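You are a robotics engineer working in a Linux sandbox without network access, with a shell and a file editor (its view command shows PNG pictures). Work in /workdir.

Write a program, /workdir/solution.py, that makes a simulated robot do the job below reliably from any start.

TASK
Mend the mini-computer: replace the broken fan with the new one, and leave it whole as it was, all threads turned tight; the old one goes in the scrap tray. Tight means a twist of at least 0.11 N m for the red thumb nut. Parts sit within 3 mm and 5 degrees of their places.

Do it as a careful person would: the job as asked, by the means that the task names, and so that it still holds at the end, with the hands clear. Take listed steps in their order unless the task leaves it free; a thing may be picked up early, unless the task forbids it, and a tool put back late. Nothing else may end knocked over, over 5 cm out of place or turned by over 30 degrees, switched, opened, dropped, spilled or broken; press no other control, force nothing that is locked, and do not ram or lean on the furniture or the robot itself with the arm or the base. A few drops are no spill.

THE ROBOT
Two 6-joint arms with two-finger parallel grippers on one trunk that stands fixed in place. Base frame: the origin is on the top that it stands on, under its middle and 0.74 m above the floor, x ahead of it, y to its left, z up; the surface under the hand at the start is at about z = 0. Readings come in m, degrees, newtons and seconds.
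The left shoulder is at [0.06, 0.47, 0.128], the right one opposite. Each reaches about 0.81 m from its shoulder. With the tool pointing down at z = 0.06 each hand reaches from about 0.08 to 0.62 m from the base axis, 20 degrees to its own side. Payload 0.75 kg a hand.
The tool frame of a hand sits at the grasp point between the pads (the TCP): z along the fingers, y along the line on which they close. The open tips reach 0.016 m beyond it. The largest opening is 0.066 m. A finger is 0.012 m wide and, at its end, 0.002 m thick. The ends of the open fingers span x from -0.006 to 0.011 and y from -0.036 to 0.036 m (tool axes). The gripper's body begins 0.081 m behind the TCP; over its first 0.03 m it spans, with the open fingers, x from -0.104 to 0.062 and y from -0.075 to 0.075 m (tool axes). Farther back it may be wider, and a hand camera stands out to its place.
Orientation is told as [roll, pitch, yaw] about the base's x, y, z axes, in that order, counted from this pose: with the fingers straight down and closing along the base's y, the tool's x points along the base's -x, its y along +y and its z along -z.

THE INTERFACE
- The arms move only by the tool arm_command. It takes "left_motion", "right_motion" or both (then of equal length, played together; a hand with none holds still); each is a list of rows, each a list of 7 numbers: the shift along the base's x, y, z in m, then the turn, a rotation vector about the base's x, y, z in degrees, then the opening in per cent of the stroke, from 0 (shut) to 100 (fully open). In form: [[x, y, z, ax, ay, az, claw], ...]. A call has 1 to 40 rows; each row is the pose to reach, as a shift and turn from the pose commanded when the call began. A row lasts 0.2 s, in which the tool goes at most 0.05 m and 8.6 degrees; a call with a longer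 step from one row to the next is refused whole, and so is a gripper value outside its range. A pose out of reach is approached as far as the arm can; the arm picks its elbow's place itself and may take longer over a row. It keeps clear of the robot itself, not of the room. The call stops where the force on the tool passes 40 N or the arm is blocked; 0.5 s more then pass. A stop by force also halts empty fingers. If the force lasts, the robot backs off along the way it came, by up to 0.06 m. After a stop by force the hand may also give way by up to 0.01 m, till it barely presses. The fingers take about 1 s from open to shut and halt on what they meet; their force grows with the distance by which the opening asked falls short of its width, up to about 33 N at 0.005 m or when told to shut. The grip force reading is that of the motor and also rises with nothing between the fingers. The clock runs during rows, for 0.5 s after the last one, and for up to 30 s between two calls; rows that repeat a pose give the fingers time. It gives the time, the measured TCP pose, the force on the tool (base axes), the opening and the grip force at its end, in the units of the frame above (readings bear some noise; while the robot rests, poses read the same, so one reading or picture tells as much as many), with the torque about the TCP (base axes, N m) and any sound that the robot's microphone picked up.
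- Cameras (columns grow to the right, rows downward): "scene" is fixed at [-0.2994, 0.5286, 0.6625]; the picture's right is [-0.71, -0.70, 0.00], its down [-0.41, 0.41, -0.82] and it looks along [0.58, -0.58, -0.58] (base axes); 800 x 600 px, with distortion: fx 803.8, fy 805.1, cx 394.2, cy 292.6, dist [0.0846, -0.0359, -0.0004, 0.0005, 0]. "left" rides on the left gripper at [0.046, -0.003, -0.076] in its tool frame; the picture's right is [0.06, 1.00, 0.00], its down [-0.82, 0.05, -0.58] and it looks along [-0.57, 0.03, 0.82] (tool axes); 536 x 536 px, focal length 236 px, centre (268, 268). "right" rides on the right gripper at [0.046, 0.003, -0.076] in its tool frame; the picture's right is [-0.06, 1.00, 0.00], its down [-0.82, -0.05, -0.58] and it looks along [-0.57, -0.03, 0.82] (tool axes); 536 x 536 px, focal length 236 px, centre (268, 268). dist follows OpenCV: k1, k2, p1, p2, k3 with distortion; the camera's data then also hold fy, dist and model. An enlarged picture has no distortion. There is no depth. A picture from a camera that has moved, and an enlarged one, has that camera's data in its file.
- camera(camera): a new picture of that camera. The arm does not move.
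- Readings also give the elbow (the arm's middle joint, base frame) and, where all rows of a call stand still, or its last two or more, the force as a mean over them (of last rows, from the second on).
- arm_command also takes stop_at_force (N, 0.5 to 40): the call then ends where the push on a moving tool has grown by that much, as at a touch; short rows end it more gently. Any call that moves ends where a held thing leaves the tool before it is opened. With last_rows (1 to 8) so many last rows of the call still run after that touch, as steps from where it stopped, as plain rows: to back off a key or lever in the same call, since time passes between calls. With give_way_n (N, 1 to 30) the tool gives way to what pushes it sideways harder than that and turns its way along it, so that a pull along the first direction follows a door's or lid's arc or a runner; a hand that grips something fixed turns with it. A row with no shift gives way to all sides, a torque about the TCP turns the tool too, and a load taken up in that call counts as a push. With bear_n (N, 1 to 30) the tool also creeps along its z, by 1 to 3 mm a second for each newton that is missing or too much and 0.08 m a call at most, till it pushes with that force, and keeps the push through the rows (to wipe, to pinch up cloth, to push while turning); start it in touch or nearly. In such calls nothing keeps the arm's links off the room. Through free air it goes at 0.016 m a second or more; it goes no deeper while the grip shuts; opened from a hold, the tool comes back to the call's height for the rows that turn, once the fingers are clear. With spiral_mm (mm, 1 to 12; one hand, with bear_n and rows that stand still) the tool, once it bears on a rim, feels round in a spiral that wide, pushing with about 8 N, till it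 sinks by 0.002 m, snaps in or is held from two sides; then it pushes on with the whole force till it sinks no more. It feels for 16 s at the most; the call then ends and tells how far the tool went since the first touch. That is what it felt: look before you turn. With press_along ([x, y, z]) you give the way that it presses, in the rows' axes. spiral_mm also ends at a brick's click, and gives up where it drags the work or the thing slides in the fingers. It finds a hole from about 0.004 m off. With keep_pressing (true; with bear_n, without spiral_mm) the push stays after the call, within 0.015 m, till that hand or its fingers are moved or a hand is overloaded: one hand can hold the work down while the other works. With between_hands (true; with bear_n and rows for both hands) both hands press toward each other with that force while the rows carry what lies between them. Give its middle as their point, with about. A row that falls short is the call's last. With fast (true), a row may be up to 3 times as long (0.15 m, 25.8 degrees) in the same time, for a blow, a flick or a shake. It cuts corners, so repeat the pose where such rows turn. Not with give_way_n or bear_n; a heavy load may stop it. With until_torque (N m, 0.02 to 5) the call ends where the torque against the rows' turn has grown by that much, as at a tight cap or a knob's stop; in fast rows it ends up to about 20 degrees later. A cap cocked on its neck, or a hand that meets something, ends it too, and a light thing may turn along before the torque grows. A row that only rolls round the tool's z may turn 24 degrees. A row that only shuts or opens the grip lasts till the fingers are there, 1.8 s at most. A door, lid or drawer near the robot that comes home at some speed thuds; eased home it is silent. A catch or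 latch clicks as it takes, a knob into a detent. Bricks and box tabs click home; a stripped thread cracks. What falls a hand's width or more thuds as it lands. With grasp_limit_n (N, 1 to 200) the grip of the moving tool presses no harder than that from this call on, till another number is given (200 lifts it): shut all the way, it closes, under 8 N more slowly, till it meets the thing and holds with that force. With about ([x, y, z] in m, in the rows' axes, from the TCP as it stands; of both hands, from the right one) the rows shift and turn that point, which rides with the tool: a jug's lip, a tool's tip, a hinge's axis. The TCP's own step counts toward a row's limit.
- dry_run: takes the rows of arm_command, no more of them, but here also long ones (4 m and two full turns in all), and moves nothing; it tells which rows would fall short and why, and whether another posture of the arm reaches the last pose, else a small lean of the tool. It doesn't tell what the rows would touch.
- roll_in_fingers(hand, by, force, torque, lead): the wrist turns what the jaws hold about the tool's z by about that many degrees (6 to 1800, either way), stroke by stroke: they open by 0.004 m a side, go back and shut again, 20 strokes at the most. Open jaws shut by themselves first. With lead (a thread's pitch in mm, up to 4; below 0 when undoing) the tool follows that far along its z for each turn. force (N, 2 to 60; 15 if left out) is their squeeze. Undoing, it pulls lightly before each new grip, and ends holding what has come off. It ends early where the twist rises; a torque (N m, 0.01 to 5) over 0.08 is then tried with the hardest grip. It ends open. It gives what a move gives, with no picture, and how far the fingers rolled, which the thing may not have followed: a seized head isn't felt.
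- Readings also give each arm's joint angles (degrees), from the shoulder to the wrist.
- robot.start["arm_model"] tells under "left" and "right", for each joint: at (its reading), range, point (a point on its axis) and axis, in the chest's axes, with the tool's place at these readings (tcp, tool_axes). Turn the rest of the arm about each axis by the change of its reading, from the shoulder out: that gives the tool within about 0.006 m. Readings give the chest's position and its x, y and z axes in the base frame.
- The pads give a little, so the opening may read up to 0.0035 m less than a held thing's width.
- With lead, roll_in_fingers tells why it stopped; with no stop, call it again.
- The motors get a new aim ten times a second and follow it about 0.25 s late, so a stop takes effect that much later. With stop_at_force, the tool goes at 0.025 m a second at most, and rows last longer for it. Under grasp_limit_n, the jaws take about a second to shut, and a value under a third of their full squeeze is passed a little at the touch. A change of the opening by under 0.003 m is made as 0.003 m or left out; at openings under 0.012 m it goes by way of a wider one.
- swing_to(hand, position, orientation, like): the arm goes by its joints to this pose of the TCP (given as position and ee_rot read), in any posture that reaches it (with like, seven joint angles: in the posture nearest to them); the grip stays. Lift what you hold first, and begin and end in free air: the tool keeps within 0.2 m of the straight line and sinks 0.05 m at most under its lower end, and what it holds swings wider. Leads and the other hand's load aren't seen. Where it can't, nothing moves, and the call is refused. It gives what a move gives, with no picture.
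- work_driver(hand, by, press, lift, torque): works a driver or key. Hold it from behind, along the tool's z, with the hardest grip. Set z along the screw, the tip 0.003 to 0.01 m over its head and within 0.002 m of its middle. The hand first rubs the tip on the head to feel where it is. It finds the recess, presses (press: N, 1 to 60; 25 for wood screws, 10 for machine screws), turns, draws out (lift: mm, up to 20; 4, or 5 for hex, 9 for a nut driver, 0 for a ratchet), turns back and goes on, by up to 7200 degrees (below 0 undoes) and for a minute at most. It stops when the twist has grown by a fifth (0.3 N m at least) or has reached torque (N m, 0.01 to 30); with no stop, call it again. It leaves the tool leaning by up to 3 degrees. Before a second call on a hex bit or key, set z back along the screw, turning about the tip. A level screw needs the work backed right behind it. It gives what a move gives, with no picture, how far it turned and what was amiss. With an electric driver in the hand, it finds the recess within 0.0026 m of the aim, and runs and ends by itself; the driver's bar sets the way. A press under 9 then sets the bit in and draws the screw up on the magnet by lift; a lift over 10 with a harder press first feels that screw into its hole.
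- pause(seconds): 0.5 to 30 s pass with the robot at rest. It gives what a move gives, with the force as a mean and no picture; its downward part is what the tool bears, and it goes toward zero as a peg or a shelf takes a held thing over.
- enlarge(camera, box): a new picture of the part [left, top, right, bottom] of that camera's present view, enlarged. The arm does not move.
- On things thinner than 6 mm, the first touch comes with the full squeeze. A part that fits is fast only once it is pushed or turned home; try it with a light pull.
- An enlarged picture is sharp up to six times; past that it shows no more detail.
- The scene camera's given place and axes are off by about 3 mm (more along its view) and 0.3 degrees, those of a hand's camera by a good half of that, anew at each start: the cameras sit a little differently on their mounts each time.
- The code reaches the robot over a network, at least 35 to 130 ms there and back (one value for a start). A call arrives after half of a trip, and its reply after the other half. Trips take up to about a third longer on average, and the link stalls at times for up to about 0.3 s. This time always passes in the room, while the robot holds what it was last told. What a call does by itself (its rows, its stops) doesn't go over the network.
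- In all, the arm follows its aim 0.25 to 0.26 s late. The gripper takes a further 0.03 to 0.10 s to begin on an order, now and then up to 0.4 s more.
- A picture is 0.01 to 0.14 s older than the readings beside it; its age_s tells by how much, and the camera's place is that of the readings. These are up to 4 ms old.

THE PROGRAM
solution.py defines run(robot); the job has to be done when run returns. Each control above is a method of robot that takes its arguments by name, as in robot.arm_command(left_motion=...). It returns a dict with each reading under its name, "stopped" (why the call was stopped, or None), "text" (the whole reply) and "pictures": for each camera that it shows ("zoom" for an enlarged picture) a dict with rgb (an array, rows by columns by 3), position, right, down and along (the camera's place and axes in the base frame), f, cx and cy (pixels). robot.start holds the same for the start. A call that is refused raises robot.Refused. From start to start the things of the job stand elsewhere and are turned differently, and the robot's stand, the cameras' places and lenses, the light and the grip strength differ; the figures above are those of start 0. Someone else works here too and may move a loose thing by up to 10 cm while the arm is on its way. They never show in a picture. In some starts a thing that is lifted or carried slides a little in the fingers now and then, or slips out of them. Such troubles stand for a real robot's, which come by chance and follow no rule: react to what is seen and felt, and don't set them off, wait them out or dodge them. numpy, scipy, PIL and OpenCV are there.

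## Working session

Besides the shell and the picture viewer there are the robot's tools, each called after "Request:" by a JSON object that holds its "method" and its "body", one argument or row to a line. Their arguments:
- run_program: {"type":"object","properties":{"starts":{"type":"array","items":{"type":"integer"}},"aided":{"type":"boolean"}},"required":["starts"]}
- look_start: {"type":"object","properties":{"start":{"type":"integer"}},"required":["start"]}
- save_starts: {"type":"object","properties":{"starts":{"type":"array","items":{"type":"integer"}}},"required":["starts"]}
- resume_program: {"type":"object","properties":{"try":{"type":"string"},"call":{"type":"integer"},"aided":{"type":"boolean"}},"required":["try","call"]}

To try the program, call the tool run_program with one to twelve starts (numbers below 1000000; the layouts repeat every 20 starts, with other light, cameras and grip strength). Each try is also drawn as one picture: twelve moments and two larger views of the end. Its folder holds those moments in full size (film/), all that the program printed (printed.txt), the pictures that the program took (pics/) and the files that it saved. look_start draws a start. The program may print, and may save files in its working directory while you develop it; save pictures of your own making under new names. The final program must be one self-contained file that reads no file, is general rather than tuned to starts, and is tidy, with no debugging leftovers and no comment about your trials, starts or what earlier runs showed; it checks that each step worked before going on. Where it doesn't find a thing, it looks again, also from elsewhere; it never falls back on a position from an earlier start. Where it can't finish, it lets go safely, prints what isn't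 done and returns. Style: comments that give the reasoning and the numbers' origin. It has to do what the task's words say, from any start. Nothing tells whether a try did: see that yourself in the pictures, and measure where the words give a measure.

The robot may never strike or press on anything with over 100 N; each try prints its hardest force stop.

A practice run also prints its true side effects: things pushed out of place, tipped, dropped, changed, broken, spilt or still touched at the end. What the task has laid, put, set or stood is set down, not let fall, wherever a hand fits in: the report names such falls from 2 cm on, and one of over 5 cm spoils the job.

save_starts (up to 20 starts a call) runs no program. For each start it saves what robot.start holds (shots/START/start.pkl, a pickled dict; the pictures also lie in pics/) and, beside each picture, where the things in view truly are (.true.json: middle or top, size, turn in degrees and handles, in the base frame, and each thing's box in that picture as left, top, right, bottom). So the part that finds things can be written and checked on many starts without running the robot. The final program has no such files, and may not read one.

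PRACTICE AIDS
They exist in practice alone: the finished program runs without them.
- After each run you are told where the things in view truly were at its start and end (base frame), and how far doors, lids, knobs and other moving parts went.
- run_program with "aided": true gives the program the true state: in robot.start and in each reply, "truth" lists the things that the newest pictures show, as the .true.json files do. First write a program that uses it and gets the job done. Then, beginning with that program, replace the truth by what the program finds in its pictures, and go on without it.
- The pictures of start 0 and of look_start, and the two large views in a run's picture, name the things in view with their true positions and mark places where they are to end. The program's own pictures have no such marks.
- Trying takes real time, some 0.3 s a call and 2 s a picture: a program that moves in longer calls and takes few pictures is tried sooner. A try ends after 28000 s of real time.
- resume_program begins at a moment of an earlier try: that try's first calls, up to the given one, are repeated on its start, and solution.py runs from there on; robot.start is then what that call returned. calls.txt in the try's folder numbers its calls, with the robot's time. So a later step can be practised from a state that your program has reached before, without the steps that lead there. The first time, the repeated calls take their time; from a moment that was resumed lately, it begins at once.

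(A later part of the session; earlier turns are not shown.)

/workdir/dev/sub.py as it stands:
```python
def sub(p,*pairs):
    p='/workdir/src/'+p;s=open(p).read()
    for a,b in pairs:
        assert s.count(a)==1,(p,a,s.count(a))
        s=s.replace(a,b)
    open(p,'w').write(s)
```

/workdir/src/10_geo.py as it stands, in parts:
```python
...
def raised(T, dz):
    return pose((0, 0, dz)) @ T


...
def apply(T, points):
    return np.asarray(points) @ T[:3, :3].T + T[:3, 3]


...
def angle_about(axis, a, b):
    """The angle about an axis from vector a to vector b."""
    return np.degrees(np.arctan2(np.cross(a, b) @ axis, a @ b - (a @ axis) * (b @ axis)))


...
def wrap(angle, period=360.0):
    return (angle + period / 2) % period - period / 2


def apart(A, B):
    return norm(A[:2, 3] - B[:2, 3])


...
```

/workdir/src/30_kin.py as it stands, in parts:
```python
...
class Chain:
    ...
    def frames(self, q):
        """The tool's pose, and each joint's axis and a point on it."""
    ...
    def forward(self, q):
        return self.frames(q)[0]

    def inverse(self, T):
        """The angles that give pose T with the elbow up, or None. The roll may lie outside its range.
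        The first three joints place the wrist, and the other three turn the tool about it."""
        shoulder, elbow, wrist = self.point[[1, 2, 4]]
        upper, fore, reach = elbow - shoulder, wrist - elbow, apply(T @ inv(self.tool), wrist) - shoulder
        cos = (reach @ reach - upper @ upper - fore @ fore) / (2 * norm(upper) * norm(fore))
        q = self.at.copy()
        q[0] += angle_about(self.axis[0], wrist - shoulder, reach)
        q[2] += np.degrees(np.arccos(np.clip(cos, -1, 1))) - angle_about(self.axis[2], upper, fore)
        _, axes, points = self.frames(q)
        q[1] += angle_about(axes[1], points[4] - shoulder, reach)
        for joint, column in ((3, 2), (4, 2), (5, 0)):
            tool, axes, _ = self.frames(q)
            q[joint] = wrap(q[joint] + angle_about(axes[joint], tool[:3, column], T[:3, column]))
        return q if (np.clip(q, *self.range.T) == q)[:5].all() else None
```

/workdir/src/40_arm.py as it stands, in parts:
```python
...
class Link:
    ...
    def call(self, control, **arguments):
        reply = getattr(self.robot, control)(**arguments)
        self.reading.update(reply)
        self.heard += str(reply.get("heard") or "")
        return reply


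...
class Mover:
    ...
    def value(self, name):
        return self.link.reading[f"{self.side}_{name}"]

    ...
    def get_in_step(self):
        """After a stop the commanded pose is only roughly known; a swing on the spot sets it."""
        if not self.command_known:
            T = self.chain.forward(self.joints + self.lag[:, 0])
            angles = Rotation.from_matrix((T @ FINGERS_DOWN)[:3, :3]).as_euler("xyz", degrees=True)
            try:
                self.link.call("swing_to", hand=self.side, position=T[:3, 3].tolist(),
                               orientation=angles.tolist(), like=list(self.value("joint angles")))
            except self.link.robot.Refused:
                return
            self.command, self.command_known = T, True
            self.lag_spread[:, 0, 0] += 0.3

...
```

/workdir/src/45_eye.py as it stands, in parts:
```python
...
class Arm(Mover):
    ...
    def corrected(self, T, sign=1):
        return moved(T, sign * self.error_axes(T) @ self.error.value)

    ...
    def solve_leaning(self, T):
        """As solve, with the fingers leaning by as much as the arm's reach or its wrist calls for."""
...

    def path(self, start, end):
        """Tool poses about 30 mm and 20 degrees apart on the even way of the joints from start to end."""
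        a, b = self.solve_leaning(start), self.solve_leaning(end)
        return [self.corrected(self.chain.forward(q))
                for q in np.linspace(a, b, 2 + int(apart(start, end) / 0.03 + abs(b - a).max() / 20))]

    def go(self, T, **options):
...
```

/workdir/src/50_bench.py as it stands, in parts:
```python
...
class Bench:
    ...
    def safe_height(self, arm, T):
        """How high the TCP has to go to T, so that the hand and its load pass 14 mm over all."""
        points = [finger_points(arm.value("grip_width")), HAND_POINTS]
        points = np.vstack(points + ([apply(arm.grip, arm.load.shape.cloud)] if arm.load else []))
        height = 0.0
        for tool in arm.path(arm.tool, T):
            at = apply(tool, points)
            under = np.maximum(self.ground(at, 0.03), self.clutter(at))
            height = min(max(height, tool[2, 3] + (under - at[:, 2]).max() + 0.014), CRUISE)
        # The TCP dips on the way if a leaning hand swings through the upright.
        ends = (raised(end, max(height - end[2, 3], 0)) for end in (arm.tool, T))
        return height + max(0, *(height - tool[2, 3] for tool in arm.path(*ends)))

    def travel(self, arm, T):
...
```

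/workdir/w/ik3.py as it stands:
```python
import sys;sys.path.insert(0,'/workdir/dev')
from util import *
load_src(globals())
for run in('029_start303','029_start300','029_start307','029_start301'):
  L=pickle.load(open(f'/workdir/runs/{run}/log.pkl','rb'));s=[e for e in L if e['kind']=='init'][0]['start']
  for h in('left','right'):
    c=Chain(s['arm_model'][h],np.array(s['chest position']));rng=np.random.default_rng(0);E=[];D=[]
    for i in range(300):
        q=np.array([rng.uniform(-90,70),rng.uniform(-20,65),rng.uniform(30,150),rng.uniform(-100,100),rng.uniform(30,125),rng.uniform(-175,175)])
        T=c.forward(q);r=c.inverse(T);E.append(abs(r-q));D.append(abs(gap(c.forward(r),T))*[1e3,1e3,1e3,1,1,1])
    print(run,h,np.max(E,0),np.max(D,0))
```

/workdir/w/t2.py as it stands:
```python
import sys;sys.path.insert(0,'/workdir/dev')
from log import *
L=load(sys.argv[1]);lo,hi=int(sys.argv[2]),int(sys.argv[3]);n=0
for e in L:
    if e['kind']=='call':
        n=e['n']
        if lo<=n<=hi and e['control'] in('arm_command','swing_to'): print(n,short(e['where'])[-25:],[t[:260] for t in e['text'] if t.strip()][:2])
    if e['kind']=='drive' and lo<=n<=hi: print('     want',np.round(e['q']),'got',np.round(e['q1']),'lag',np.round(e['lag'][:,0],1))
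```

```bash
cd /workdir; export OMP_NUM_THREADS=1 OPENBLAS_NUM_THREADS=1; cat > /tmp/e.py <<'E'
from sub import sub
sub('30_kin.py',('''        shoulder, elbow, wrist = self.point[[1, 2, 4]]
        upper, fore, reach = elbow - shoulder, wrist - elbow, apply(T @ inv(self.tool), wrist) - shoulder
''','''        (shoulder, elbow, wrist), change = self.point[[1, 2, 4]], T @ inv(self.tool)
        upper, fore, reach = elbow - shoulder, wrist - elbow, apply(change, wrist) - shoulder
'''),('''        for joint, column in ((3, 2), (4, 2), (5, 0)):
            tool, axes, _ = self.frames(q)
            q[joint] = wrap(q[joint] + angle_about(axes[joint], tool[:3, column], T[:3, column]))
''','''        for joint, pointer in ((3, self.axis[5]), (4, self.axis[5]), (5, self.axis[4])):
            tool, axes, _ = self.frames(q)
            now = (tool @ inv(self.tool))[:3, :3] @ pointer
            q[joint] = wrap(q[joint] + angle_about(axes[joint], now, change[:3, :3] @ pointer))
'''))
sub('45_eye.py',('''    def path(self, start, end):
        """Tool poses about 30 mm and 20 degrees apart on the even way of the joints from start to end."""
        a, b = self.solve_leaning(start), self.solve_leaning(end)
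        return [self.corrected(self.chain.forward(q))
                for q in np.linspace(a, b, 2 + int(apart(start, end) / 0.03 + abs(b - a).max() / 20))]
''','''    def path(self, T, height=-np.inf):
        """Tool poses about 30 mm and 20 degrees apart on the way to T, with both ends at least at height."""
        here = self.tool
        start = self.joints if here[2, 3] >= height else self.solve_leaning(raised(here, height - here[2, 3]))
        end = self.solve_leaning(raised(T, max(height - T[2, 3], 0)))
        return [self.corrected(self.chain.forward(q))
                for q in np.linspace(start, end, 2 + int(apart(here, T) / 0.03 + abs(end - start).max() / 20))]
'''))
sub('50_bench.py',('arm.path(arm.tool, T):','arm.path(T):'),('''        ends = (raised(end, max(height - end[2, 3], 0)) for end in (arm.tool, T))
        return height + max(0, *(height - tool[2, 3] for tool in arm.path(*ends)))
''','''        return height + max(0, *(height - tool[2, 3] for tool in arm.path(T, height)))
'''))
E
cd dev; PYTHONPATH=. python3 /tmp/e.py; cd ..; python3 w/ik3.py;  python3 w/ik.py; cat src/30_kin.py | tail -22; awk 'length>120' src/*
```

```text
029_start303 left [0.12 0.05 0.12 0.08 0.06 0.06] [0.2  0.19 0.12 0.   0.   0.  ]
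029_start303 right [0.18 0.05 0.09 0.15 0.05 0.05] [0.12 0.11 0.1  0.   0.   0.  ]
029_start300 left [0.03 0.03 0.08 0.04 0.03 0.05] [0.11 0.12 0.11 0.   0.   0.  ]
029_start300 right [0.14 0.06 0.11 0.1  0.04 0.06] [0.11 0.1  0.1  0.   0.   0.  ]
029_start307 left [0.41 0.05 0.11 0.36 0.09 0.06] [0.2  0.22 0.24 0.   0.   0.  ]
029_start307 right [0.07 0.03 0.05 0.07 0.03 0.03] [0.11 0.11 0.09 0.01 0.   0.  ]
029_start301 left [0.08 0.05 0.1  0.07 0.06 0.07] [0.17 0.16 0.15 0.   0.   0.  ]
029_start301 right [0.26 0.01 0.03 0.24 0.06 0.05] [0.17 0.15 0.15 0.   0.   0.  ]
931 bad 0 missed 0
[[  2.14   7.43   0.     0.17   0.  ]
 [  3.07   8.11   0.     0.18   0.01]
 [  5.44  21.01   0.     0.19  29.85]
 [  8.    31.07  27.63   0.19 101.28]
 [ 13.39  90.59  51.92   0.19 170.07]
 [ 75.71 331.23  64.77   0.19 174.27]]
            T = T @ step
        return T @ self.tool, np.array(axes), np.array(points)

    def forward(self, q):
        return self.frames(q)[0]

    def inverse(self, T):
        """The angles that give pose T with the elbow up, or None. The roll may lie outside its range.
        The first three joints place the wrist, and the other three turn the tool about it."""
        (shoulder, elbow, wrist), change = self.point[[1, 2, 4]], T @ inv(self.tool)
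        upper, fore, reach = elbow - shoulder, wrist - elbow, apply(change, wrist) - shoulder
        cos = (reach @ reach - upper @ upper - fore @ fore) / (2 * norm(upper) * norm(fore))
        q = self.at.copy()
        q[0] += angle_about(self.axis[0], wrist - shoulder, reach)
        q[2] += np.degrees(np.arccos(np.clip(cos, -1, 1))) - angle_about(self.axis[2], upper, fore)
        _, axes, points = self.frames(q)
        q[1] += angle_about(axes[1], points[4] - shoulder, reach)
        for joint, pointer in ((3, self.axis[5]), (4, self.axis[5]), (5, self.axis[4])):
            tool, axes, _ = self.frames(q)
            now = (tool @ inv(self.tool))[:3, :3] @ pointer
            q[joint] = wrap(q[joint] + angle_about(axes[joint], now, change[:3, :3] @ pointer))
        return q if (np.clip(q, *self.range.T) == q)[:5].all() else None
```

```bash
cd /workdir; export OMP_NUM_THREADS=1 OPENBLAS_NUM_THREADS=1; cat > /tmp/e.py <<'E'
from sub import sub
sub('40_arm.py',('''                self.link.call("swing_to", hand=self.side, position=T[:3, 3].tolist(),
                               orientation=angles.tolist(), like=list(self.value("joint angles")))
''','''                reply = self.link.call("swing_to", hand=self.side, position=T[:3, 3].tolist(),
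                                       orientation=angles.tolist(), like=list(self.value("joint angles")))
'''),('''self.command, self.command_known = T, True''','''self.command, self.command_known = T, not reply["stopped"]'''))
E
cd dev; PYTHONPATH=. python3 /tmp/e.py; cd ..; python3 dev/build.py dev/hook.py; python3 -c "import solution"
```

```text
2178 lines
```

Request:
{"method": "run_program", "body": {
  "starts": [303,310,313,314,315,316,317,318,319,321,327,331],
  "aided": true
}}

```text
start 303: the program ran to its end; ended at 1110 s after 898 calls; force stops 0; side effects: none; picture: runs/030_start303/film.png
truly, at the start (base frame, m): mini-computer middle [0.41, 0.174, 0.027], turned -42.0 degrees; air duct middle [0.41, 0.174, 0.041], turned -42.0 degrees; computer lid middle [0.41, 0.174, 0.051], turned -42.0 degrees; new fan middle [0.249, 0.113, 0.006], turned 17.0 degrees; red thumb nut middle [0.328, 0.169, 0.052], turned -42.0 degrees; red thumb nut middle [0.492, 0.178, 0.052], turned -42.0 degrees; broken fan middle [0.41, 0.174, 0.03], turned -42.0 degrees; scrap tray top [0.339, -0.114, 0.004], turned 31.0 degrees; scrap tray middle [0.339, -0.114, 0.013], turned 31.0 degrees; hard drive middle [0.355, -0.234, 0.058], turned -90.0 degrees; hard drive middle [0.355, -0.278, 0.058], turned -90.0 degrees; server fan middle [0.455, -0.253, 0.048], turned -90.0 degrees; repair leaflet middle [0.633, 0.028, 0.133], turned -90.0 degrees; hard drive middle [0.355, -0.322, 0.058], turned -90.0 degrees; controller card middle [0.261, -0.3, 0.037], turned -90.0 degrees; drive holder middle [0.367, -0.3, 0.012], turned -90.0 degrees
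truly, at the end (base frame, m): mini-computer middle [0.407, 0.177, 0.027], turned -42.0 degrees; air duct middle [0.407, 0.177, 0.041], turned -42.0 degrees; computer lid middle [0.408, 0.177, 0.051], turned -42.0 degrees; new fan middle [0.407, 0.177, 0.03], turned 48.0 degrees; red thumb nut middle [0.325, 0.173, 0.052], turned 132.0 degrees; red thumb nut middle [0.489, 0.181, 0.052], turned 20.0 degrees; broken fan middle [0.339, -0.11, 0.01], turned -58.0 degrees; scrap tray top [0.341, -0.112, 0.004], turned 32.0 degrees; hard drive middle [0.355, -0.366, 0.058], turned -90.0 degrees; hard drive middle [0.355, -0.322, 0.058], turned -90.0 degrees; controller card middle [0.261, -0.3, 0.037], turned -90.0 degrees; drive comb middle [0.25, -0.475, 0.008], turned -90.0 degrees; hard drive middle [0.355, -0.278, 0.058], turned -90.0 degrees; server frame middle [0.38, -0.505, 0.068], turned -90.0 degrees; dust screen middle [0.455, -0.347, 0.056], turned -90.0 degrees; hard drive middle [0.355, -0.234, 0.058], turned -90.0 degrees
While the whole repair: the right arm fell short of a pose.
The fan is replaced.
real 1878 s, fits 407 s

start 310: the program ran to its end; ended at 1101 s after 946 calls; force stops 0; side effects: none; picture: runs/030_start310/film.png
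truly, at the start (base frame, m): mini-computer middle [0.264, 0.093, 0.027], turned -174.0 degrees; air duct middle [0.264, 0.093, 0.041], turned -174.0 degrees; computer lid middle [0.264, 0.093, 0.051], turned -174.0 degrees; new fan middle [0.17, -0.137, 0.006], turned -142.0 degrees; red thumb nut middle [0.316, 0.156, 0.052], turned -174.0 degrees; red thumb nut middle [0.212, 0.029, 0.052], turned -174.0 degrees; broken fan middle [0.264, 0.093, 0.03], turned -174.0 degrees; scrap tray top [0.363, -0.058, 0.004], turned -84.0 degrees; scrap tray middle [0.363, -0.058, 0.013], turned -84.0 degrees; hard drive middle [0.355, -0.234, 0.058], turned -90.0 degrees; hard drive middle [0.355, -0.278, 0.058], turned -90.0 degrees; server fan middle [0.455, -0.253, 0.048], turned -90.0 degrees; hard drive middle [0.355, -0.322, 0.058], turned -90.0 degrees; controller card middle [0.261, -0.3, 0.037], turned -90.0 degrees; drive holder middle [0.368, -0.3, 0.012], turned -90.0 degrees; repair leaflet middle [0.613, 0.164, 0.133], turned -98.0 degrees
truly, at the end (base frame, m): mini-computer middle [0.261, 0.098, 0.027], turned -172.0 degrees; air duct middle [0.262, 0.098, 0.041], turned -172.0 degrees; computer lid middle [0.262, 0.097, 0.051], turned -172.0 degrees; new fan middle [0.261, 0.098, 0.03], turned -82.0 degrees; red thumb nut middle [0.311, 0.163, 0.052], turned 176.0 degrees; red thumb nut middle [0.212, 0.033, 0.052], turned 73.0 degrees; broken fan middle [0.364, -0.058, 0.01], turned 96.0 degrees; scrap tray top [0.363, -0.058, 0.004], turned -84.0 degrees; hard drive middle [0.355, -0.366, 0.058], turned -90.0 degrees; hard drive middle [0.355, -0.322, 0.058], turned -90.0 degrees; controller card middle [0.261, -0.3, 0.037], turned -90.0 degrees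; hard drive middle [0.355, -0.278, 0.058], turned -90.0 degrees; drive comb middle [0.25, -0.475, 0.008], turned -90.0 degrees; server frame middle [0.38, -0.505, 0.068], turned -90.0 degrees; dust screen middle [0.455, -0.347, 0.056], turned -90.0 degrees; hard drive middle [0.355, -0.234, 0.058], turned -90.0 degrees
The fan is replaced.
real 1905 s, fits 404 s

start 313: the program ran to its end; ended at 1238 s after 941 calls; force stops 0; side effects: none; picture: runs/030_start313/film.png
truly, at the start (base frame, m): mini-computer middle [0.252, -0.011, 0.027], turned -73.0 degrees; air duct middle [0.252, -0.011, 0.041], turned -73.0 degrees; computer lid middle [0.252, -0.011, 0.051], turned -73.0 degrees; new fan middle [0.315, -0.155, 0.006], turned -10.0 degrees; red thumb nut middle [0.179, 0.028, 0.052], turned -73.0 degrees; red thumb nut middle [0.324, -0.049, 0.052], turned -73.0 degrees; broken fan middle [0.252, -0.011, 0.03], turned -73.0 degrees; scrap tray top [0.219, 0.189, 0.004], turned 166.0 degrees; scrap tray middle [0.219, 0.189, 0.013], turned 166.0 degrees; hard drive middle [0.355, -0.284, 0.058], turned -90.0 degrees; hard drive middle [0.355, -0.328, 0.058], turned -90.0 degrees; server fan middle [0.455, -0.303, 0.048], turned -90.0 degrees; repair leaflet middle [0.612, 0.053, 0.133], turned -87.0 degrees; hard drive middle [0.355, -0.372, 0.058], turned -90.0 degrees; controller card middle [0.261, -0.35, 0.037], turned -90.0 degrees; drive holder middle [0.368, -0.35, 0.012], turned -90.0 degrees
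truly, at the end (base frame, m): mini-computer middle [0.248, -0.012, 0.027], turned -78.0 degrees; air duct middle [0.248, -0.012, 0.041], turned -79.0 degrees; computer lid middle [0.249, -0.013, 0.051], turned -78.0 degrees; new fan middle [0.248, -0.012, 0.03], turned 12.0 degrees; red thumb nut middle [0.18, 0.033, 0.052], turned 165.0 degrees; red thumb nut middle [0.317, -0.058, 0.052], turned 81.0 degrees; broken fan middle [0.22, 0.187, 0.01], turned -104.0 degrees; scrap tray top [0.22, 0.188, 0.004], turned 166.0 degrees; hard drive middle [0.355, -0.416, 0.058], turned -90.0 degrees; hard drive middle [0.355, -0.372, 0.058], turned -90.0 degrees; hard drive middle [0.355, -0.328, 0.058], turned -90.0 degrees; controller card middle [0.261, -0.35, 0.037], turned -90.0 degrees; hard drive middle [0.355, -0.284, 0.058], turned -90.0 degrees; dust screen middle [0.455, -0.397, 0.056], turned -90.0 degrees; drive comb middle [0.25, -0.525, 0.008], turned -90.0 degrees; drive holder middle [0.368, -0.35, 0.012], turned -90.0 degrees
The fan is replaced.
real 2036 s, fits 379 s

start 314: the program ran to its end; ended at 1259 s after 1110 calls; force stops 0; side effects: none; picture: runs/030_start314/film.png
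truly, at the start (base frame, m): mini-computer middle [0.25, 0.075, 0.027], turned -24.0 degrees; air duct middle [0.25, 0.075, 0.041], turned -24.0 degrees; computer lid middle [0.25, 0.075, 0.051], turned -23.0 degrees; new fan middle [0.147, -0.116, 0.006], turned -122.0 degrees; red thumb nut middle [0.174, 0.045, 0.052], turned -24.0 degrees; red thumb nut middle [0.326, 0.105, 0.052], turned -24.0 degrees; broken fan middle [0.25, 0.075, 0.03], turned -24.0 degrees; scrap tray top [0.305, -0.115, 0.004], turned -70.0 degrees; scrap tray middle [0.305, -0.115, 0.013], turned -70.0 degrees; hard drive middle [0.355, -0.234, 0.058], turned -90.0 degrees; repair leaflet middle [0.612, 0.181, 0.133], turned -99.0 degrees; hard drive middle [0.355, -0.278, 0.058], turned -90.0 degrees; server fan middle [0.455, -0.253, 0.048], turned -90.0 degrees; hard drive middle [0.355, -0.322, 0.058], turned -90.0 degrees; controller card middle [0.261, -0.3, 0.037], turned -90.0 degrees; drive holder middle [0.367, -0.3, 0.012], turned -90.0 degrees
truly, at the end (base frame, m): mini-computer middle [0.249, 0.08, 0.027], turned -27.0 degrees; air duct middle [0.249, 0.079, 0.041], turned -27.0 degrees; computer lid middle [0.249, 0.079, 0.051], turned -26.0 degrees; new fan middle [0.249, 0.08, 0.03], turned 153.0 degrees; red thumb nut middle [0.171, 0.054, 0.052], turned -143.0 degrees; red thumb nut middle [0.326, 0.106, 0.052], turned -100.0 degrees; broken fan middle [0.304, -0.115, 0.01], turned -159.0 degrees; scrap tray top [0.305, -0.114, 0.004], turned -70.0 degrees; hard drive middle [0.355, -0.366, 0.058], turned -90.0 degrees; hard drive middle [0.355, -0.322, 0.058], turned -90.0 degrees; controller card middle [0.261, -0.3, 0.037], turned -90.0 degrees; hard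 drive middle [0.355, -0.278, 0.058], turned -90.0 degrees; drive comb middle [0.25, -0.475, 0.008], turned -90.0 degrees; server frame middle [0.38, -0.505, 0.068], turned -90.0 degrees; dust screen middle [0.455, -0.347, 0.056], turned -90.0 degrees; hard drive middle [0.355, -0.234, 0.058], turned -90.0 degrees
While tightening the second nut: the thumb nut doesn't go into its place.
The fan is replaced.
real 2104 s, fits 408 s

start 315: the program ran to its end; ended at 1083 s after 922 calls; force stops 0; side effects: none; picture: runs/030_start315/film.png
truly, at the start (base frame, m): mini-computer middle [0.312, 0.121, 0.027], turned -177.0 degrees; air duct middle [0.312, 0.121, 0.041], turned -177.0 degrees; computer lid middle [0.312, 0.121, 0.051], turned -177.0 degrees; new fan middle [0.287, -0.036, 0.006], turned 123.0 degrees; red thumb nut middle [0.367, 0.183, 0.052], turned -177.0 degrees; red thumb nut middle [0.258, 0.06, 0.052], turned -177.0 degrees; broken fan middle [0.312, 0.121, 0.03], turned -177.0 degrees; scrap tray top [0.449, -0.056, 0.004], turned -19.0 degrees; hard drive middle [0.355, -0.184, 0.058], turned -90.0 degrees; scrap tray middle [0.449, -0.056, 0.013], turned -19.0 degrees; hard drive middle [0.355, -0.228, 0.058], turned -90.0 degrees; server fan middle [0.455, -0.203, 0.048], turned -90.0 degrees; hard drive middle [0.355, -0.272, 0.058], turned -90.0 degrees; controller card middle [0.261, -0.25, 0.037], turned -90.0 degrees; drive holder middle [0.368, -0.25, 0.012], turned -90.0 degrees; hard drive middle [0.355, -0.316, 0.058], turned -90.0 degrees
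truly, at the end (base frame, m): mini-computer middle [0.31, 0.124, 0.027], turned -178.0 degrees; air duct middle [0.311, 0.123, 0.041], turned -178.0 degrees; computer lid middle [0.311, 0.124, 0.051], turned -177.0 degrees; new fan middle [0.31, 0.124, 0.03], turned 2.0 degrees; red thumb nut middle [0.366, 0.184, 0.052], turned 173.0 degrees; red thumb nut middle [0.255, 0.064, 0.052], turned 85.0 degrees; broken fan middle [0.45, -0.053, 0.01], turned 160.0 degrees; scrap tray top [0.449, -0.056, 0.004], turned -19.0 degrees; hard drive middle [0.355, -0.316, 0.058], turned -90.0 degrees; server frame middle [0.38, -0.455, 0.068], turned -90.0 degrees; drive comb middle [0.25, -0.425, 0.008], turned -90.0 degrees; hard drive middle [0.355, -0.272, 0.058], turned -90.0 degrees; controller card middle [0.261, -0.25, 0.037], turned -90.0 degrees; hard drive middle [0.355, -0.228, 0.058], turned -90.0 degrees; dust screen middle [0.455, -0.297, 0.056], turned -90.0 degrees; drive holder middle [0.368, -0.25, 0.012], turned -90.0 degrees
The fan is replaced.
real 1768 s, fits 391 s

start 316: the program ran to its end; ended at 1148 s after 943 calls; force stops 0; side effects: none; picture: runs/030_start316/film.png
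truly, at the start (base frame, m): mini-computer middle [0.338, 0.148, 0.027], turned -51.0 degrees; air duct middle [0.338, 0.148, 0.041], turned -51.0 degrees; computer lid middle [0.338, 0.148, 0.051], turned -51.0 degrees; new fan middle [0.137, -0.166, 0.006], turned 85.0 degrees; red thumb nut middle [0.256, 0.156, 0.052], turned -51.0 degrees; red thumb nut middle [0.42, 0.14, 0.052], turned -51.0 degrees; broken fan middle [0.338, 0.148, 0.03], turned -51.0 degrees; scrap tray top [0.332, -0.161, 0.004], turned 108.0 degrees; scrap tray middle [0.332, -0.161, 0.013], turned 108.0 degrees; repair leaflet middle [0.602, -0.039, 0.133], turned -93.0 degrees; hard drive middle [0.355, -0.334, 0.058], turned -90.0 degrees; server fan middle [0.455, -0.353, 0.048], turned -90.0 degrees; hard drive middle [0.355, -0.378, 0.058], turned -90.0 degrees; hard drive middle [0.355, -0.422, 0.058], turned -90.0 degrees; drive holder middle [0.367, -0.4, 0.012], turned -90.0 degrees
truly, at the end (base frame, m): mini-computer middle [0.335, 0.153, 0.027], turned -51.0 degrees; air duct middle [0.335, 0.153, 0.041], turned -51.0 degrees; computer lid middle [0.335, 0.153, 0.051], turned -51.0 degrees; new fan middle [0.335, 0.153, 0.03], turned 128.0 degrees; red thumb nut middle [0.254, 0.162, 0.052], turned 122.0 degrees; red thumb nut middle [0.417, 0.144, 0.052], turned -97.0 degrees; broken fan middle [0.333, -0.16, 0.01], turned -72.0 degrees; scrap tray top [0.333, -0.16, 0.004], turned 108.0 degrees; hard drive middle [0.355, -0.422, 0.058], turned -90.0 degrees; hard drive middle [0.355, -0.378, 0.058], turned -90.0 degrees; hard drive middle [0.355, -0.466, 0.058], turned -90.0 degrees; controller card middle [0.261, -0.4, 0.037], turned -90.0 degrees; hard drive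 middle [0.355, -0.334, 0.058], turned -90.0 degrees; dust screen middle [0.455, -0.447, 0.056], turned -90.0 degrees; drive holder middle [0.367, -0.4, 0.012], turned -90.0 degrees; server fan middle [0.455, -0.353, 0.048], turned -90.0 degrees
The fan is replaced.
real 1872 s, fits 396 s

start 317: the program ran to its end; ended at 1237 s after 1016 calls; force stops 0; side effects: none; picture: runs/030_start317/film.png
truly, at the start (base frame, m): mini-computer middle [0.355, 0.061, 0.027], turned -55.0 degrees; air duct middle [0.355, 0.061, 0.041], turned -55.0 degrees; computer lid middle [0.355, 0.061, 0.051], turned -55.0 degrees; new fan middle [0.135, -0.068, 0.006], turned -49.0 degrees; red thumb nut middle [0.274, 0.075, 0.052], turned -55.0 degrees; red thumb nut middle [0.436, 0.047, 0.052], turned -55.0 degrees; broken fan middle [0.355, 0.061, 0.03], turned -55.0 degrees; scrap tray top [0.377, -0.146, 0.004], turned 163.0 degrees; scrap tray middle [0.377, -0.146, 0.013], turned 163.0 degrees; hard drive middle [0.305, -0.284, 0.058], turned -90.0 degrees; repair leaflet middle [0.575, 0.09, 0.133], turned -93.0 degrees; hard drive middle [0.305, -0.328, 0.058], turned -90.0 degrees; server fan middle [0.405, -0.303, 0.048], turned -90.0 degrees; controller card middle [0.211, -0.35, 0.037], turned -90.0 degrees; hard drive middle [0.305, -0.372, 0.058], turned -90.0 degrees; drive holder middle [0.317, -0.35, 0.012], turned -90.0 degrees
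truly, at the end (base frame, m): mini-computer middle [0.353, 0.067, 0.027], turned -54.0 degrees; air duct middle [0.353, 0.067, 0.041], turned -54.0 degrees; computer lid middle [0.354, 0.067, 0.051], turned -54.0 degrees; new fan middle [0.353, 0.067, 0.03], turned -54.0 degrees; red thumb nut middle [0.272, 0.08, 0.052], turned 120.0 degrees; red thumb nut middle [0.434, 0.053, 0.052], turned 9.0 degrees; broken fan middle [0.38, -0.146, 0.01], turned -17.0 degrees; scrap tray top [0.377, -0.146, 0.004], turned 163.0 degrees; hard drive middle [0.305, -0.416, 0.058], turned -90.0 degrees; hard drive middle [0.305, -0.372, 0.058], turned -90.0 degrees; hard drive middle [0.305, -0.328, 0.058], turned -90.0 degrees; dust screen middle [0.405, -0.397, 0.056], turned -90.0 degrees; hard drive middle [0.305, -0.284, 0.058], turned -90.0 degrees; controller card middle [0.211, -0.35, 0.037], turned -90.0 degrees; drive holder middle [0.317, -0.35, 0.012], turned -90.0 degrees; server fan middle [0.405, -0.303, 0.048], turned -90.0 degrees
While taking off the first nut: a loose nut rose with the hand.
While fitting the lid: the case isn't where it was.
The fan is replaced.
real 2119 s, fits 429 s

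start 318: the program ran to its end; ended at 1372 s after 1117 calls; force stops 0; side effects: none; picture: runs/030_start318/film.png
truly, at the start (base frame, m): mini-computer middle [0.374, -0.028, 0.027], turned -27.0 degrees; air duct middle [0.374, -0.028, 0.041], turned -27.0 degrees; computer lid middle [0.374, -0.028, 0.051], turned -27.0 degrees; new fan middle [0.203, -0.094, 0.006], turned -29.0 degrees; red thumb nut middle [0.296, -0.052, 0.052], turned -27.0 degrees; red thumb nut middle [0.452, -0.003, 0.052], turned -27.0 degrees; broken fan middle [0.374, -0.028, 0.03], turned -27.0 degrees; scrap tray top [0.362, -0.229, 0.004], turned 95.0 degrees; scrap tray middle [0.362, -0.229, 0.013], turned 95.0 degrees; hard drive middle [0.355, -0.334, 0.058], turned -90.0 degrees; hard drive middle [0.355, -0.378, 0.058], turned -90.0 degrees; repair leaflet middle [0.61, -0.036, 0.133], turned -93.0 degrees; server fan middle [0.455, -0.353, 0.048], turned -90.0 degrees; controller card middle [0.261, -0.4, 0.037], turned -90.0 degrees; hard drive middle [0.355, -0.422, 0.058], turned -90.0 degrees; drive holder middle [0.368, -0.4, 0.012], turned -90.0 degrees
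truly, at the end (base frame, m): mini-computer middle [0.365, -0.027, 0.027], turned -27.0 degrees; air duct middle [0.365, -0.028, 0.041], turned -27.0 degrees; computer lid middle [0.366, -0.028, 0.051], turned -27.0 degrees; new fan middle [0.365, -0.027, 0.03], turned 63.0 degrees; red thumb nut middle [0.287, -0.053, 0.052], turned -170.0 degrees; red thumb nut middle [0.443, -0.002, 0.052], turned -87.0 degrees; broken fan middle [0.363, -0.228, 0.01], turned -86.0 degrees; scrap tray top [0.362, -0.229, 0.004], turned 95.0 degrees; hard drive middle [0.355, -0.422, 0.058], turned -90.0 degrees; hard drive middle [0.355, -0.466, 0.058], turned -90.0 degrees; hard drive middle [0.355, -0.378, 0.058], turned -90.0 degrees; controller card middle [0.261, -0.4, 0.037], turned -90.0 degrees; hard drive middle [0.355, -0.334, 0.058], turned -90.0 degrees; dust screen middle [0.455, -0.447, 0.056], turned -90.0 degrees; drive holder middle [0.368, -0.4, 0.012], turned -90.0 degrees; server fan middle [0.455, -0.353, 0.048], turned -90.0 degrees
While fitting the new fan: the new fan slipped out of the fingers.
The fan is replaced.
real 2325 s, fits 565 s

start 319: the program ran to its end; ended at 1065 s after 938 calls; force stops 0; side effects: none; picture: runs/030_start319/film.png
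truly, at the start (base frame, m): mini-computer middle [0.438, 0.241, 0.027], turned -101.0 degrees; air duct middle [0.438, 0.241, 0.041], turned -101.0 degrees; computer lid middle [0.438, 0.241, 0.051], turned -101.0 degrees; new fan middle [0.16, 0.009, 0.006], turned -52.0 degrees; red thumb nut middle [0.392, 0.309, 0.052], turned -101.0 degrees; red thumb nut middle [0.483, 0.173, 0.052], turned -101.0 degrees; broken fan middle [0.438, 0.241, 0.03], turned -101.0 degrees; scrap tray top [0.304, -0.064, 0.004], turned 77.0 degrees; server frame middle [0.38, -0.455, 0.068], turned -90.0 degrees; hard drive middle [0.355, -0.316, 0.058], turned -90.0 degrees; dust screen middle [0.455, -0.297, 0.056], turned -90.0 degrees; front panel middle [0.412, -0.665, 0.064], turned -90.0 degrees; vented panel middle [0.449, -0.665, 0.064], turned -90.0 degrees; hard drive middle [0.355, -0.272, 0.058], turned -90.0 degrees; server leaflet middle [0.644, -0.395, 0.133], turned -90.0 degrees; hard drive middle [0.355, -0.228, 0.058], turned -90.0 degrees
truly, at the end (base frame, m): mini-computer middle [0.434, 0.242, 0.027], turned -100.0 degrees; air duct middle [0.435, 0.243, 0.041], turned -100.0 degrees; computer lid middle [0.435, 0.242, 0.051], turned -100.0 degrees; new fan middle [0.434, 0.242, 0.03], turned -10.0 degrees; red thumb nut middle [0.387, 0.31, 0.052], turned -60.0 degrees; red thumb nut middle [0.481, 0.175, 0.052], turned 149.0 degrees; broken fan middle [0.304, -0.065, 0.01], turned -14.0 degrees; scrap tray top [0.304, -0.064, 0.004], turned 77.0 degrees; hard drive middle [0.355, -0.316, 0.058], turned -90.0 degrees; server frame middle [0.38, -0.455, 0.068], turned -90.0 degrees; drive comb middle [0.25, -0.425, 0.008], turned -90.0 degrees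; hard drive middle [0.355, -0.272, 0.058], turned -90.0 degrees; controller card middle [0.261, -0.25, 0.037], turned -90.0 degrees; hard drive middle [0.355, -0.228, 0.058], turned -90.0 degrees; dust screen middle [0.455, -0.297, 0.056], turned -90.0 degrees; drive holder middle [0.367, -0.25, 0.012], turned -90.0 degrees
The fan is replaced.
real 1736 s, fits 364 s

start 321: the program ran to its end; ended at 1352 s after 977 calls; force stops 0; side effects: none; picture: runs/030_start321/film.png
truly, at the start (base frame, m): mini-computer middle [0.319, 0.28, 0.027], turned -56.0 degrees; air duct middle [0.319, 0.28, 0.041], turned -56.0 degrees; computer lid middle [0.319, 0.28, 0.051], turned -56.0 degrees; new fan middle [0.293, 0.008, 0.006], turned -80.0 degrees; red thumb nut middle [0.238, 0.296, 0.052], turned -56.0 degrees; red thumb nut middle [0.399, 0.264, 0.052], turned -56.0 degrees; broken fan middle [0.319, 0.28, 0.03], turned -56.0 degrees; scrap tray top [0.413, 0.046, 0.004], turned -48.0 degrees; server frame middle [0.38, -0.405, 0.068], turned -90.0 degrees; front panel middle [0.412, -0.615, 0.064], turned -90.0 degrees; vented panel middle [0.449, -0.615, 0.064], turned -90.0 degrees; hard drive middle [0.355, -0.266, 0.058], turned -90.0 degrees; panel holder middle [0.468, -0.615, 0.014], turned -90.0 degrees; dust screen middle [0.455, -0.247, 0.056], turned -90.0 degrees; hard drive middle [0.355, -0.222, 0.058], turned -90.0 degrees; server leaflet middle [0.644, -0.345, 0.133], turned -90.0 degrees
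truly, at the end (base frame, m): mini-computer middle [0.313, 0.285, 0.027], turned -59.0 degrees; air duct middle [0.313, 0.284, 0.041], turned -58.0 degrees; computer lid middle [0.313, 0.285, 0.051], turned -59.0 degrees; new fan middle [0.313, 0.285, 0.03], turned -59.0 degrees; red thumb nut middle [0.234, 0.304, 0.052], turned 109.0 degrees; red thumb nut middle [0.393, 0.265, 0.052], turned -128.0 degrees; broken fan middle [0.413, 0.047, 0.01], turned -138.0 degrees; scrap tray top [0.413, 0.046, 0.004], turned -48.0 degrees; server frame middle [0.38, -0.405, 0.068], turned -90.0 degrees; drive comb middle [0.25, -0.375, 0.008], turned -90.0 degrees; hard drive middle [0.355, -0.266, 0.058], turned -90.0 degrees; hard drive middle [0.355, -0.222, 0.058], turned -90.0 degrees; front panel middle [0.412, -0.615, 0.064], turned -90.0 degrees; controller card middle [0.261, -0.2, 0.037], turned -90.0 degrees; dust screen middle [0.455, -0.247, 0.056], turned -90.0 degrees; vented panel middle [0.449, -0.615, 0.064], turned -90.0 degrees
While taking off the lid: the lid slipped out of the fingers.
While scrapping the broken fan: the broken fan slipped out of the fingers.
The fan is replaced.
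real 2357 s, fits 674 s

start 327: the program ran to its end; ended at 1234 s after 935 calls; force stops 0; side effects: none; picture: runs/030_start327/film.png
truly, at the start (base frame, m): mini-computer middle [0.392, 0.151, 0.027], turned -82.0 degrees; air duct middle [0.392, 0.151, 0.041], turned -82.0 degrees; computer lid middle [0.392, 0.151, 0.051], turned -82.0 degrees; new fan middle [0.22, 0.07, 0.006], turned -144.0 degrees; red thumb nut middle [0.327, 0.2, 0.052], turned -82.0 degrees; red thumb nut middle [0.458, 0.102, 0.052], turned -82.0 degrees; broken fan middle [0.392, 0.151, 0.03], turned -82.0 degrees; scrap tray top [0.286, -0.106, 0.004], turned 31.0 degrees; scrap tray middle [0.286, -0.106, 0.013], turned 31.0 degrees; hard drive middle [0.355, -0.234, 0.058], turned -90.0 degrees; hard drive middle [0.355, -0.278, 0.058], turned -90.0 degrees; server fan middle [0.455, -0.253, 0.048], turned -90.0 degrees; controller card middle [0.261, -0.3, 0.037], turned -90.0 degrees; hard drive middle [0.355, -0.322, 0.058], turned -90.0 degrees; drive holder middle [0.367, -0.3, 0.012], turned -90.0 degrees; repair leaflet middle [0.65, 0.019, 0.133], turned -90.0 degrees
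truly, at the end (base frame, m): mini-computer middle [0.389, 0.16, 0.027], turned -79.0 degrees; air duct middle [0.389, 0.16, 0.041], turned -79.0 degrees; computer lid middle [0.39, 0.159, 0.051], turned -79.0 degrees; new fan middle [0.389, 0.16, 0.03], turned -169.0 degrees; red thumb nut middle [0.321, 0.206, 0.052], turned 58.0 degrees; red thumb nut middle [0.457, 0.115, 0.052], turned -110.0 degrees; broken fan middle [0.286, -0.104, 0.01], turned -59.0 degrees; scrap tray top [0.287, -0.105, 0.004], turned 31.0 degrees; hard drive middle [0.355, -0.366, 0.058], turned -90.0 degrees; hard drive middle [0.355, -0.322, 0.058], turned -90.0 degrees; controller card middle [0.261, -0.3, 0.037], turned -90.0 degrees; hard drive middle [0.355, -0.278, 0.058], turned -90.0 degrees; drive comb middle [0.25, -0.475, 0.008], turned -90.0 degrees; server frame middle [0.38, -0.505, 0.068], turned -90.0 degrees; dust screen middle [0.455, -0.347, 0.056], turned -90.0 degrees; hard drive middle [0.355, -0.234, 0.058], turned -90.0 degrees
While fitting the air duct: the air duct isn't where it was.
The fan is replaced.
real 2131 s, fits 556 s

start 331: the program ran to its end; ended at 1237 s after 986 calls; force stops 0; side effects: none; picture: runs/030_start331/film.png
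truly, at the start (base frame, m): mini-computer middle [0.365, 0.049, 0.027], turned -120.0 degrees; air duct middle [0.365, 0.049, 0.041], turned -120.0 degrees; computer lid middle [0.365, 0.049, 0.051], turned -120.0 degrees; new fan middle [0.193, -0.065, 0.006], turned 76.0 degrees; red thumb nut middle [0.344, 0.128, 0.052], turned -120.0 degrees; red thumb nut middle [0.386, -0.031, 0.052], turned -120.0 degrees; broken fan middle [0.365, 0.049, 0.03], turned -120.0 degrees; scrap tray top [0.387, -0.151, 0.004], turned 155.0 degrees; scrap tray middle [0.387, -0.151, 0.013], turned 155.0 degrees; hard drive middle [0.355, -0.284, 0.058], turned -90.0 degrees; hard drive middle [0.355, -0.328, 0.058], turned -90.0 degrees; server fan middle [0.455, -0.303, 0.048], turned -90.0 degrees; hard drive middle [0.355, -0.372, 0.058], turned -90.0 degrees; controller card middle [0.261, -0.35, 0.037], turned -90.0 degrees; drive holder middle [0.368, -0.35, 0.012], turned -90.0 degrees; repair leaflet middle [0.603, -0.002, 0.133], turned -85.0 degrees
truly, at the end (base frame, m): mini-computer middle [0.359, 0.047, 0.027], turned -124.0 degrees; air duct middle [0.359, 0.046, 0.041], turned -125.0 degrees; computer lid middle [0.359, 0.047, 0.051], turned -124.0 degrees; new fan middle [0.359, 0.047, 0.03], turned 56.0 degrees; red thumb nut middle [0.344, 0.127, 0.052], turned -134.0 degrees; red thumb nut middle [0.374, -0.034, 0.052], turned 55.0 degrees; broken fan middle [0.389, -0.15, 0.01], turned 155.0 degrees; scrap tray top [0.388, -0.151, 0.004], turned 155.0 degrees; hard drive middle [0.355, -0.416, 0.058], turned -90.0 degrees; hard drive middle [0.355, -0.372, 0.058], turned -90.0 degrees; hard drive middle [0.355, -0.328, 0.058], turned -90.0 degrees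; controller card middle [0.261, -0.35, 0.037], turned -90.0 degrees; hard drive middle [0.355, -0.284, 0.058], turned -90.0 degrees; dust screen middle [0.455, -0.397, 0.056], turned -90.0 degrees; drive holder middle [0.368, -0.35, 0.012], turned -90.0 degrees; drive comb middle [0.25, -0.525, 0.008], turned -90.0 degrees
The fan is replaced.
real 1941 s, fits 337 s
```

```bash
cd /workdir; export OMP_NUM_THREADS=1 OPENBLAS_NUM_THREADS=1; cat w/mis.py; for r in 303 314 317 327; do python3 dev/log.py 030_start$r | grep MISHAP | cut -c1-200; done; python3 dev/log.py 030_start303 0 9 | cut -c1-200; python3 w/t2.py 030_start303 3 9
```

```text
import sys;sys.path.insert(0,'/workdir/dev')
from log import *
NAMES=('mini-computer','air duct','computer lid','new fan','broken fan','red thumb nut')
def tr(e,names=NAMES): return [(t['name'][-7:],np.round(np.array(t['centre'])*1e3).astype(int).tolist(),t['yaw'],t['tilt']) for t in e['truth'] or [] if t['name'] in names and 'centre' in t]
for run in [d.split('/')[-1] for r in sys.argv[1:] for d in sorted(glob.glob(f'/workdir/runs/{r}*'))]:
    L=load(run);n=0;k=0
    for i,e in enumerate(L):
        if e['kind']=='call': n=e['n']
        if e['kind'] in('mishap','refused'):
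            k+=1
            if k>7: break
            print(run,n,'#%d'%i,e['where'][-60:],e['why'][:70])
            if 'slipped' in e['why'] or 'left the tool' in e['why']:
                C=[c for c in L if c['kind']=='call'];print('      before',[x for x in tr(C[n-2])]);print('      after',[x for x in tr(C[n+3]) if x not in tr(C[n-2])])
            else:
                for j in range(i-3,i):
                    f=L[j]
                    if f['kind']=='fit': print('      fit#%d'%j,f['shape'][:-6],P(f['pose']),'d',np.round(gap(f['guess'],f['pose'])*[1e3,1e3,1e3,1,1,1],1).tolist(),'m%.2f s%.2f'%(f['match'],f['shown']))
   5 MISHAP look_around/_s/survey/go_home/travel ('the right arm fell short of a pose',)
   890 MISHAP screw_on/enter ("the thumb nut doesn't go into its place",)
   123 MISHAP remove/unscrew/turn_nut ('a loose nut rose with the hand',)
   522 MISHAP fit/enter/aim/look/give_up_on/__init__ ("the case isn't where it was",)
   456 MISHAP fit/fetch/take/grip/approach/look/give_up_on/__init__ ("the air duct isn't where it was",)
1 t2 survey/go_home/travel/get_in_step l swing_to (318.5 271.8 270.5 y-0.1 t1.0) F [1, -1, 2] Tz -0.01 w66.0   
2 t3 _s/survey/go_home/travel l 3 (316.8 272.3 188.8 y-0.1 t1.5) F [0, 1, 2] Tz 0.00 w66.0   
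3 t4 _s/survey/go_home/travel l 6 (299.1 423.2 251.5 y-0.0 t1.0) F [3, -1, 2] Tz -0.01 w66.0   
4 t5 _s/survey/go_home/travel r 3 (353.7 -23.7 188.7 y0.3 t3.7) F [0, 1, -2] Tz 0.02 w66.0   
5 t6 survey/go_home/travel/get_in_step r swing_to (353.7 -23.3 183.7 y0.3 t4.2) F [0, -1, 0] Tz 0.00 w66.0   
   5 MISHAP look_around/_s/survey/go_home/travel ('the right arm fell short of a pose',)
6 t8 _s/survey/go_home/travel r 3 (353.5 -24.1 173.5 y0.4 t2.4) F [5, 8, 1] Tz 0.01 w66.0   
7 t9 _s/survey/go_home/travel r 4 (324.6 -67.6 192.8 y0.1 t3.4) F [5, 8, 2] Tz 0.00 w66.0   
8 t12 _s/survey/go_home/travel r 13 (298.1 -423.1 256.6 y-0.1 t0.9) F [3, 2, 2] Tz -0.01 w66.0   
3 _s/survey/go_home/travel []
     want [ 11. -21. 108.   0.  94.  11.] got [ 11. -22. 108.   0.  93.  11.] lag [-0.  -0.9 -0.   0.  -0.4 -0. ]
4 _s/survey/go_home/travel []
5 o_home/travel/get_in_step []
6 _s/survey/go_home/travel []
     want [ 57.  42.  32.   0. 106.  56.] got [ 57.  44.  33.   0. 106.  56.] lag [0. 0. 0. 0. 0. 0.]
7 _s/survey/go_home/travel []
     want [57. 29. 56.  0. 99. 56.] got [57. 28. 56.  0. 99. 56.] lag [ 0.  -1.2 -0.9  0.  -0.   0.2]
8 _s/survey/go_home/travel []
     want [ 11. -21. 108.   0.  94.  11.] got [ 11. -22. 107.  -0.  95.  11.] lag [ 0.  -1.  -0.8  0.   0.3  0.1]
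```

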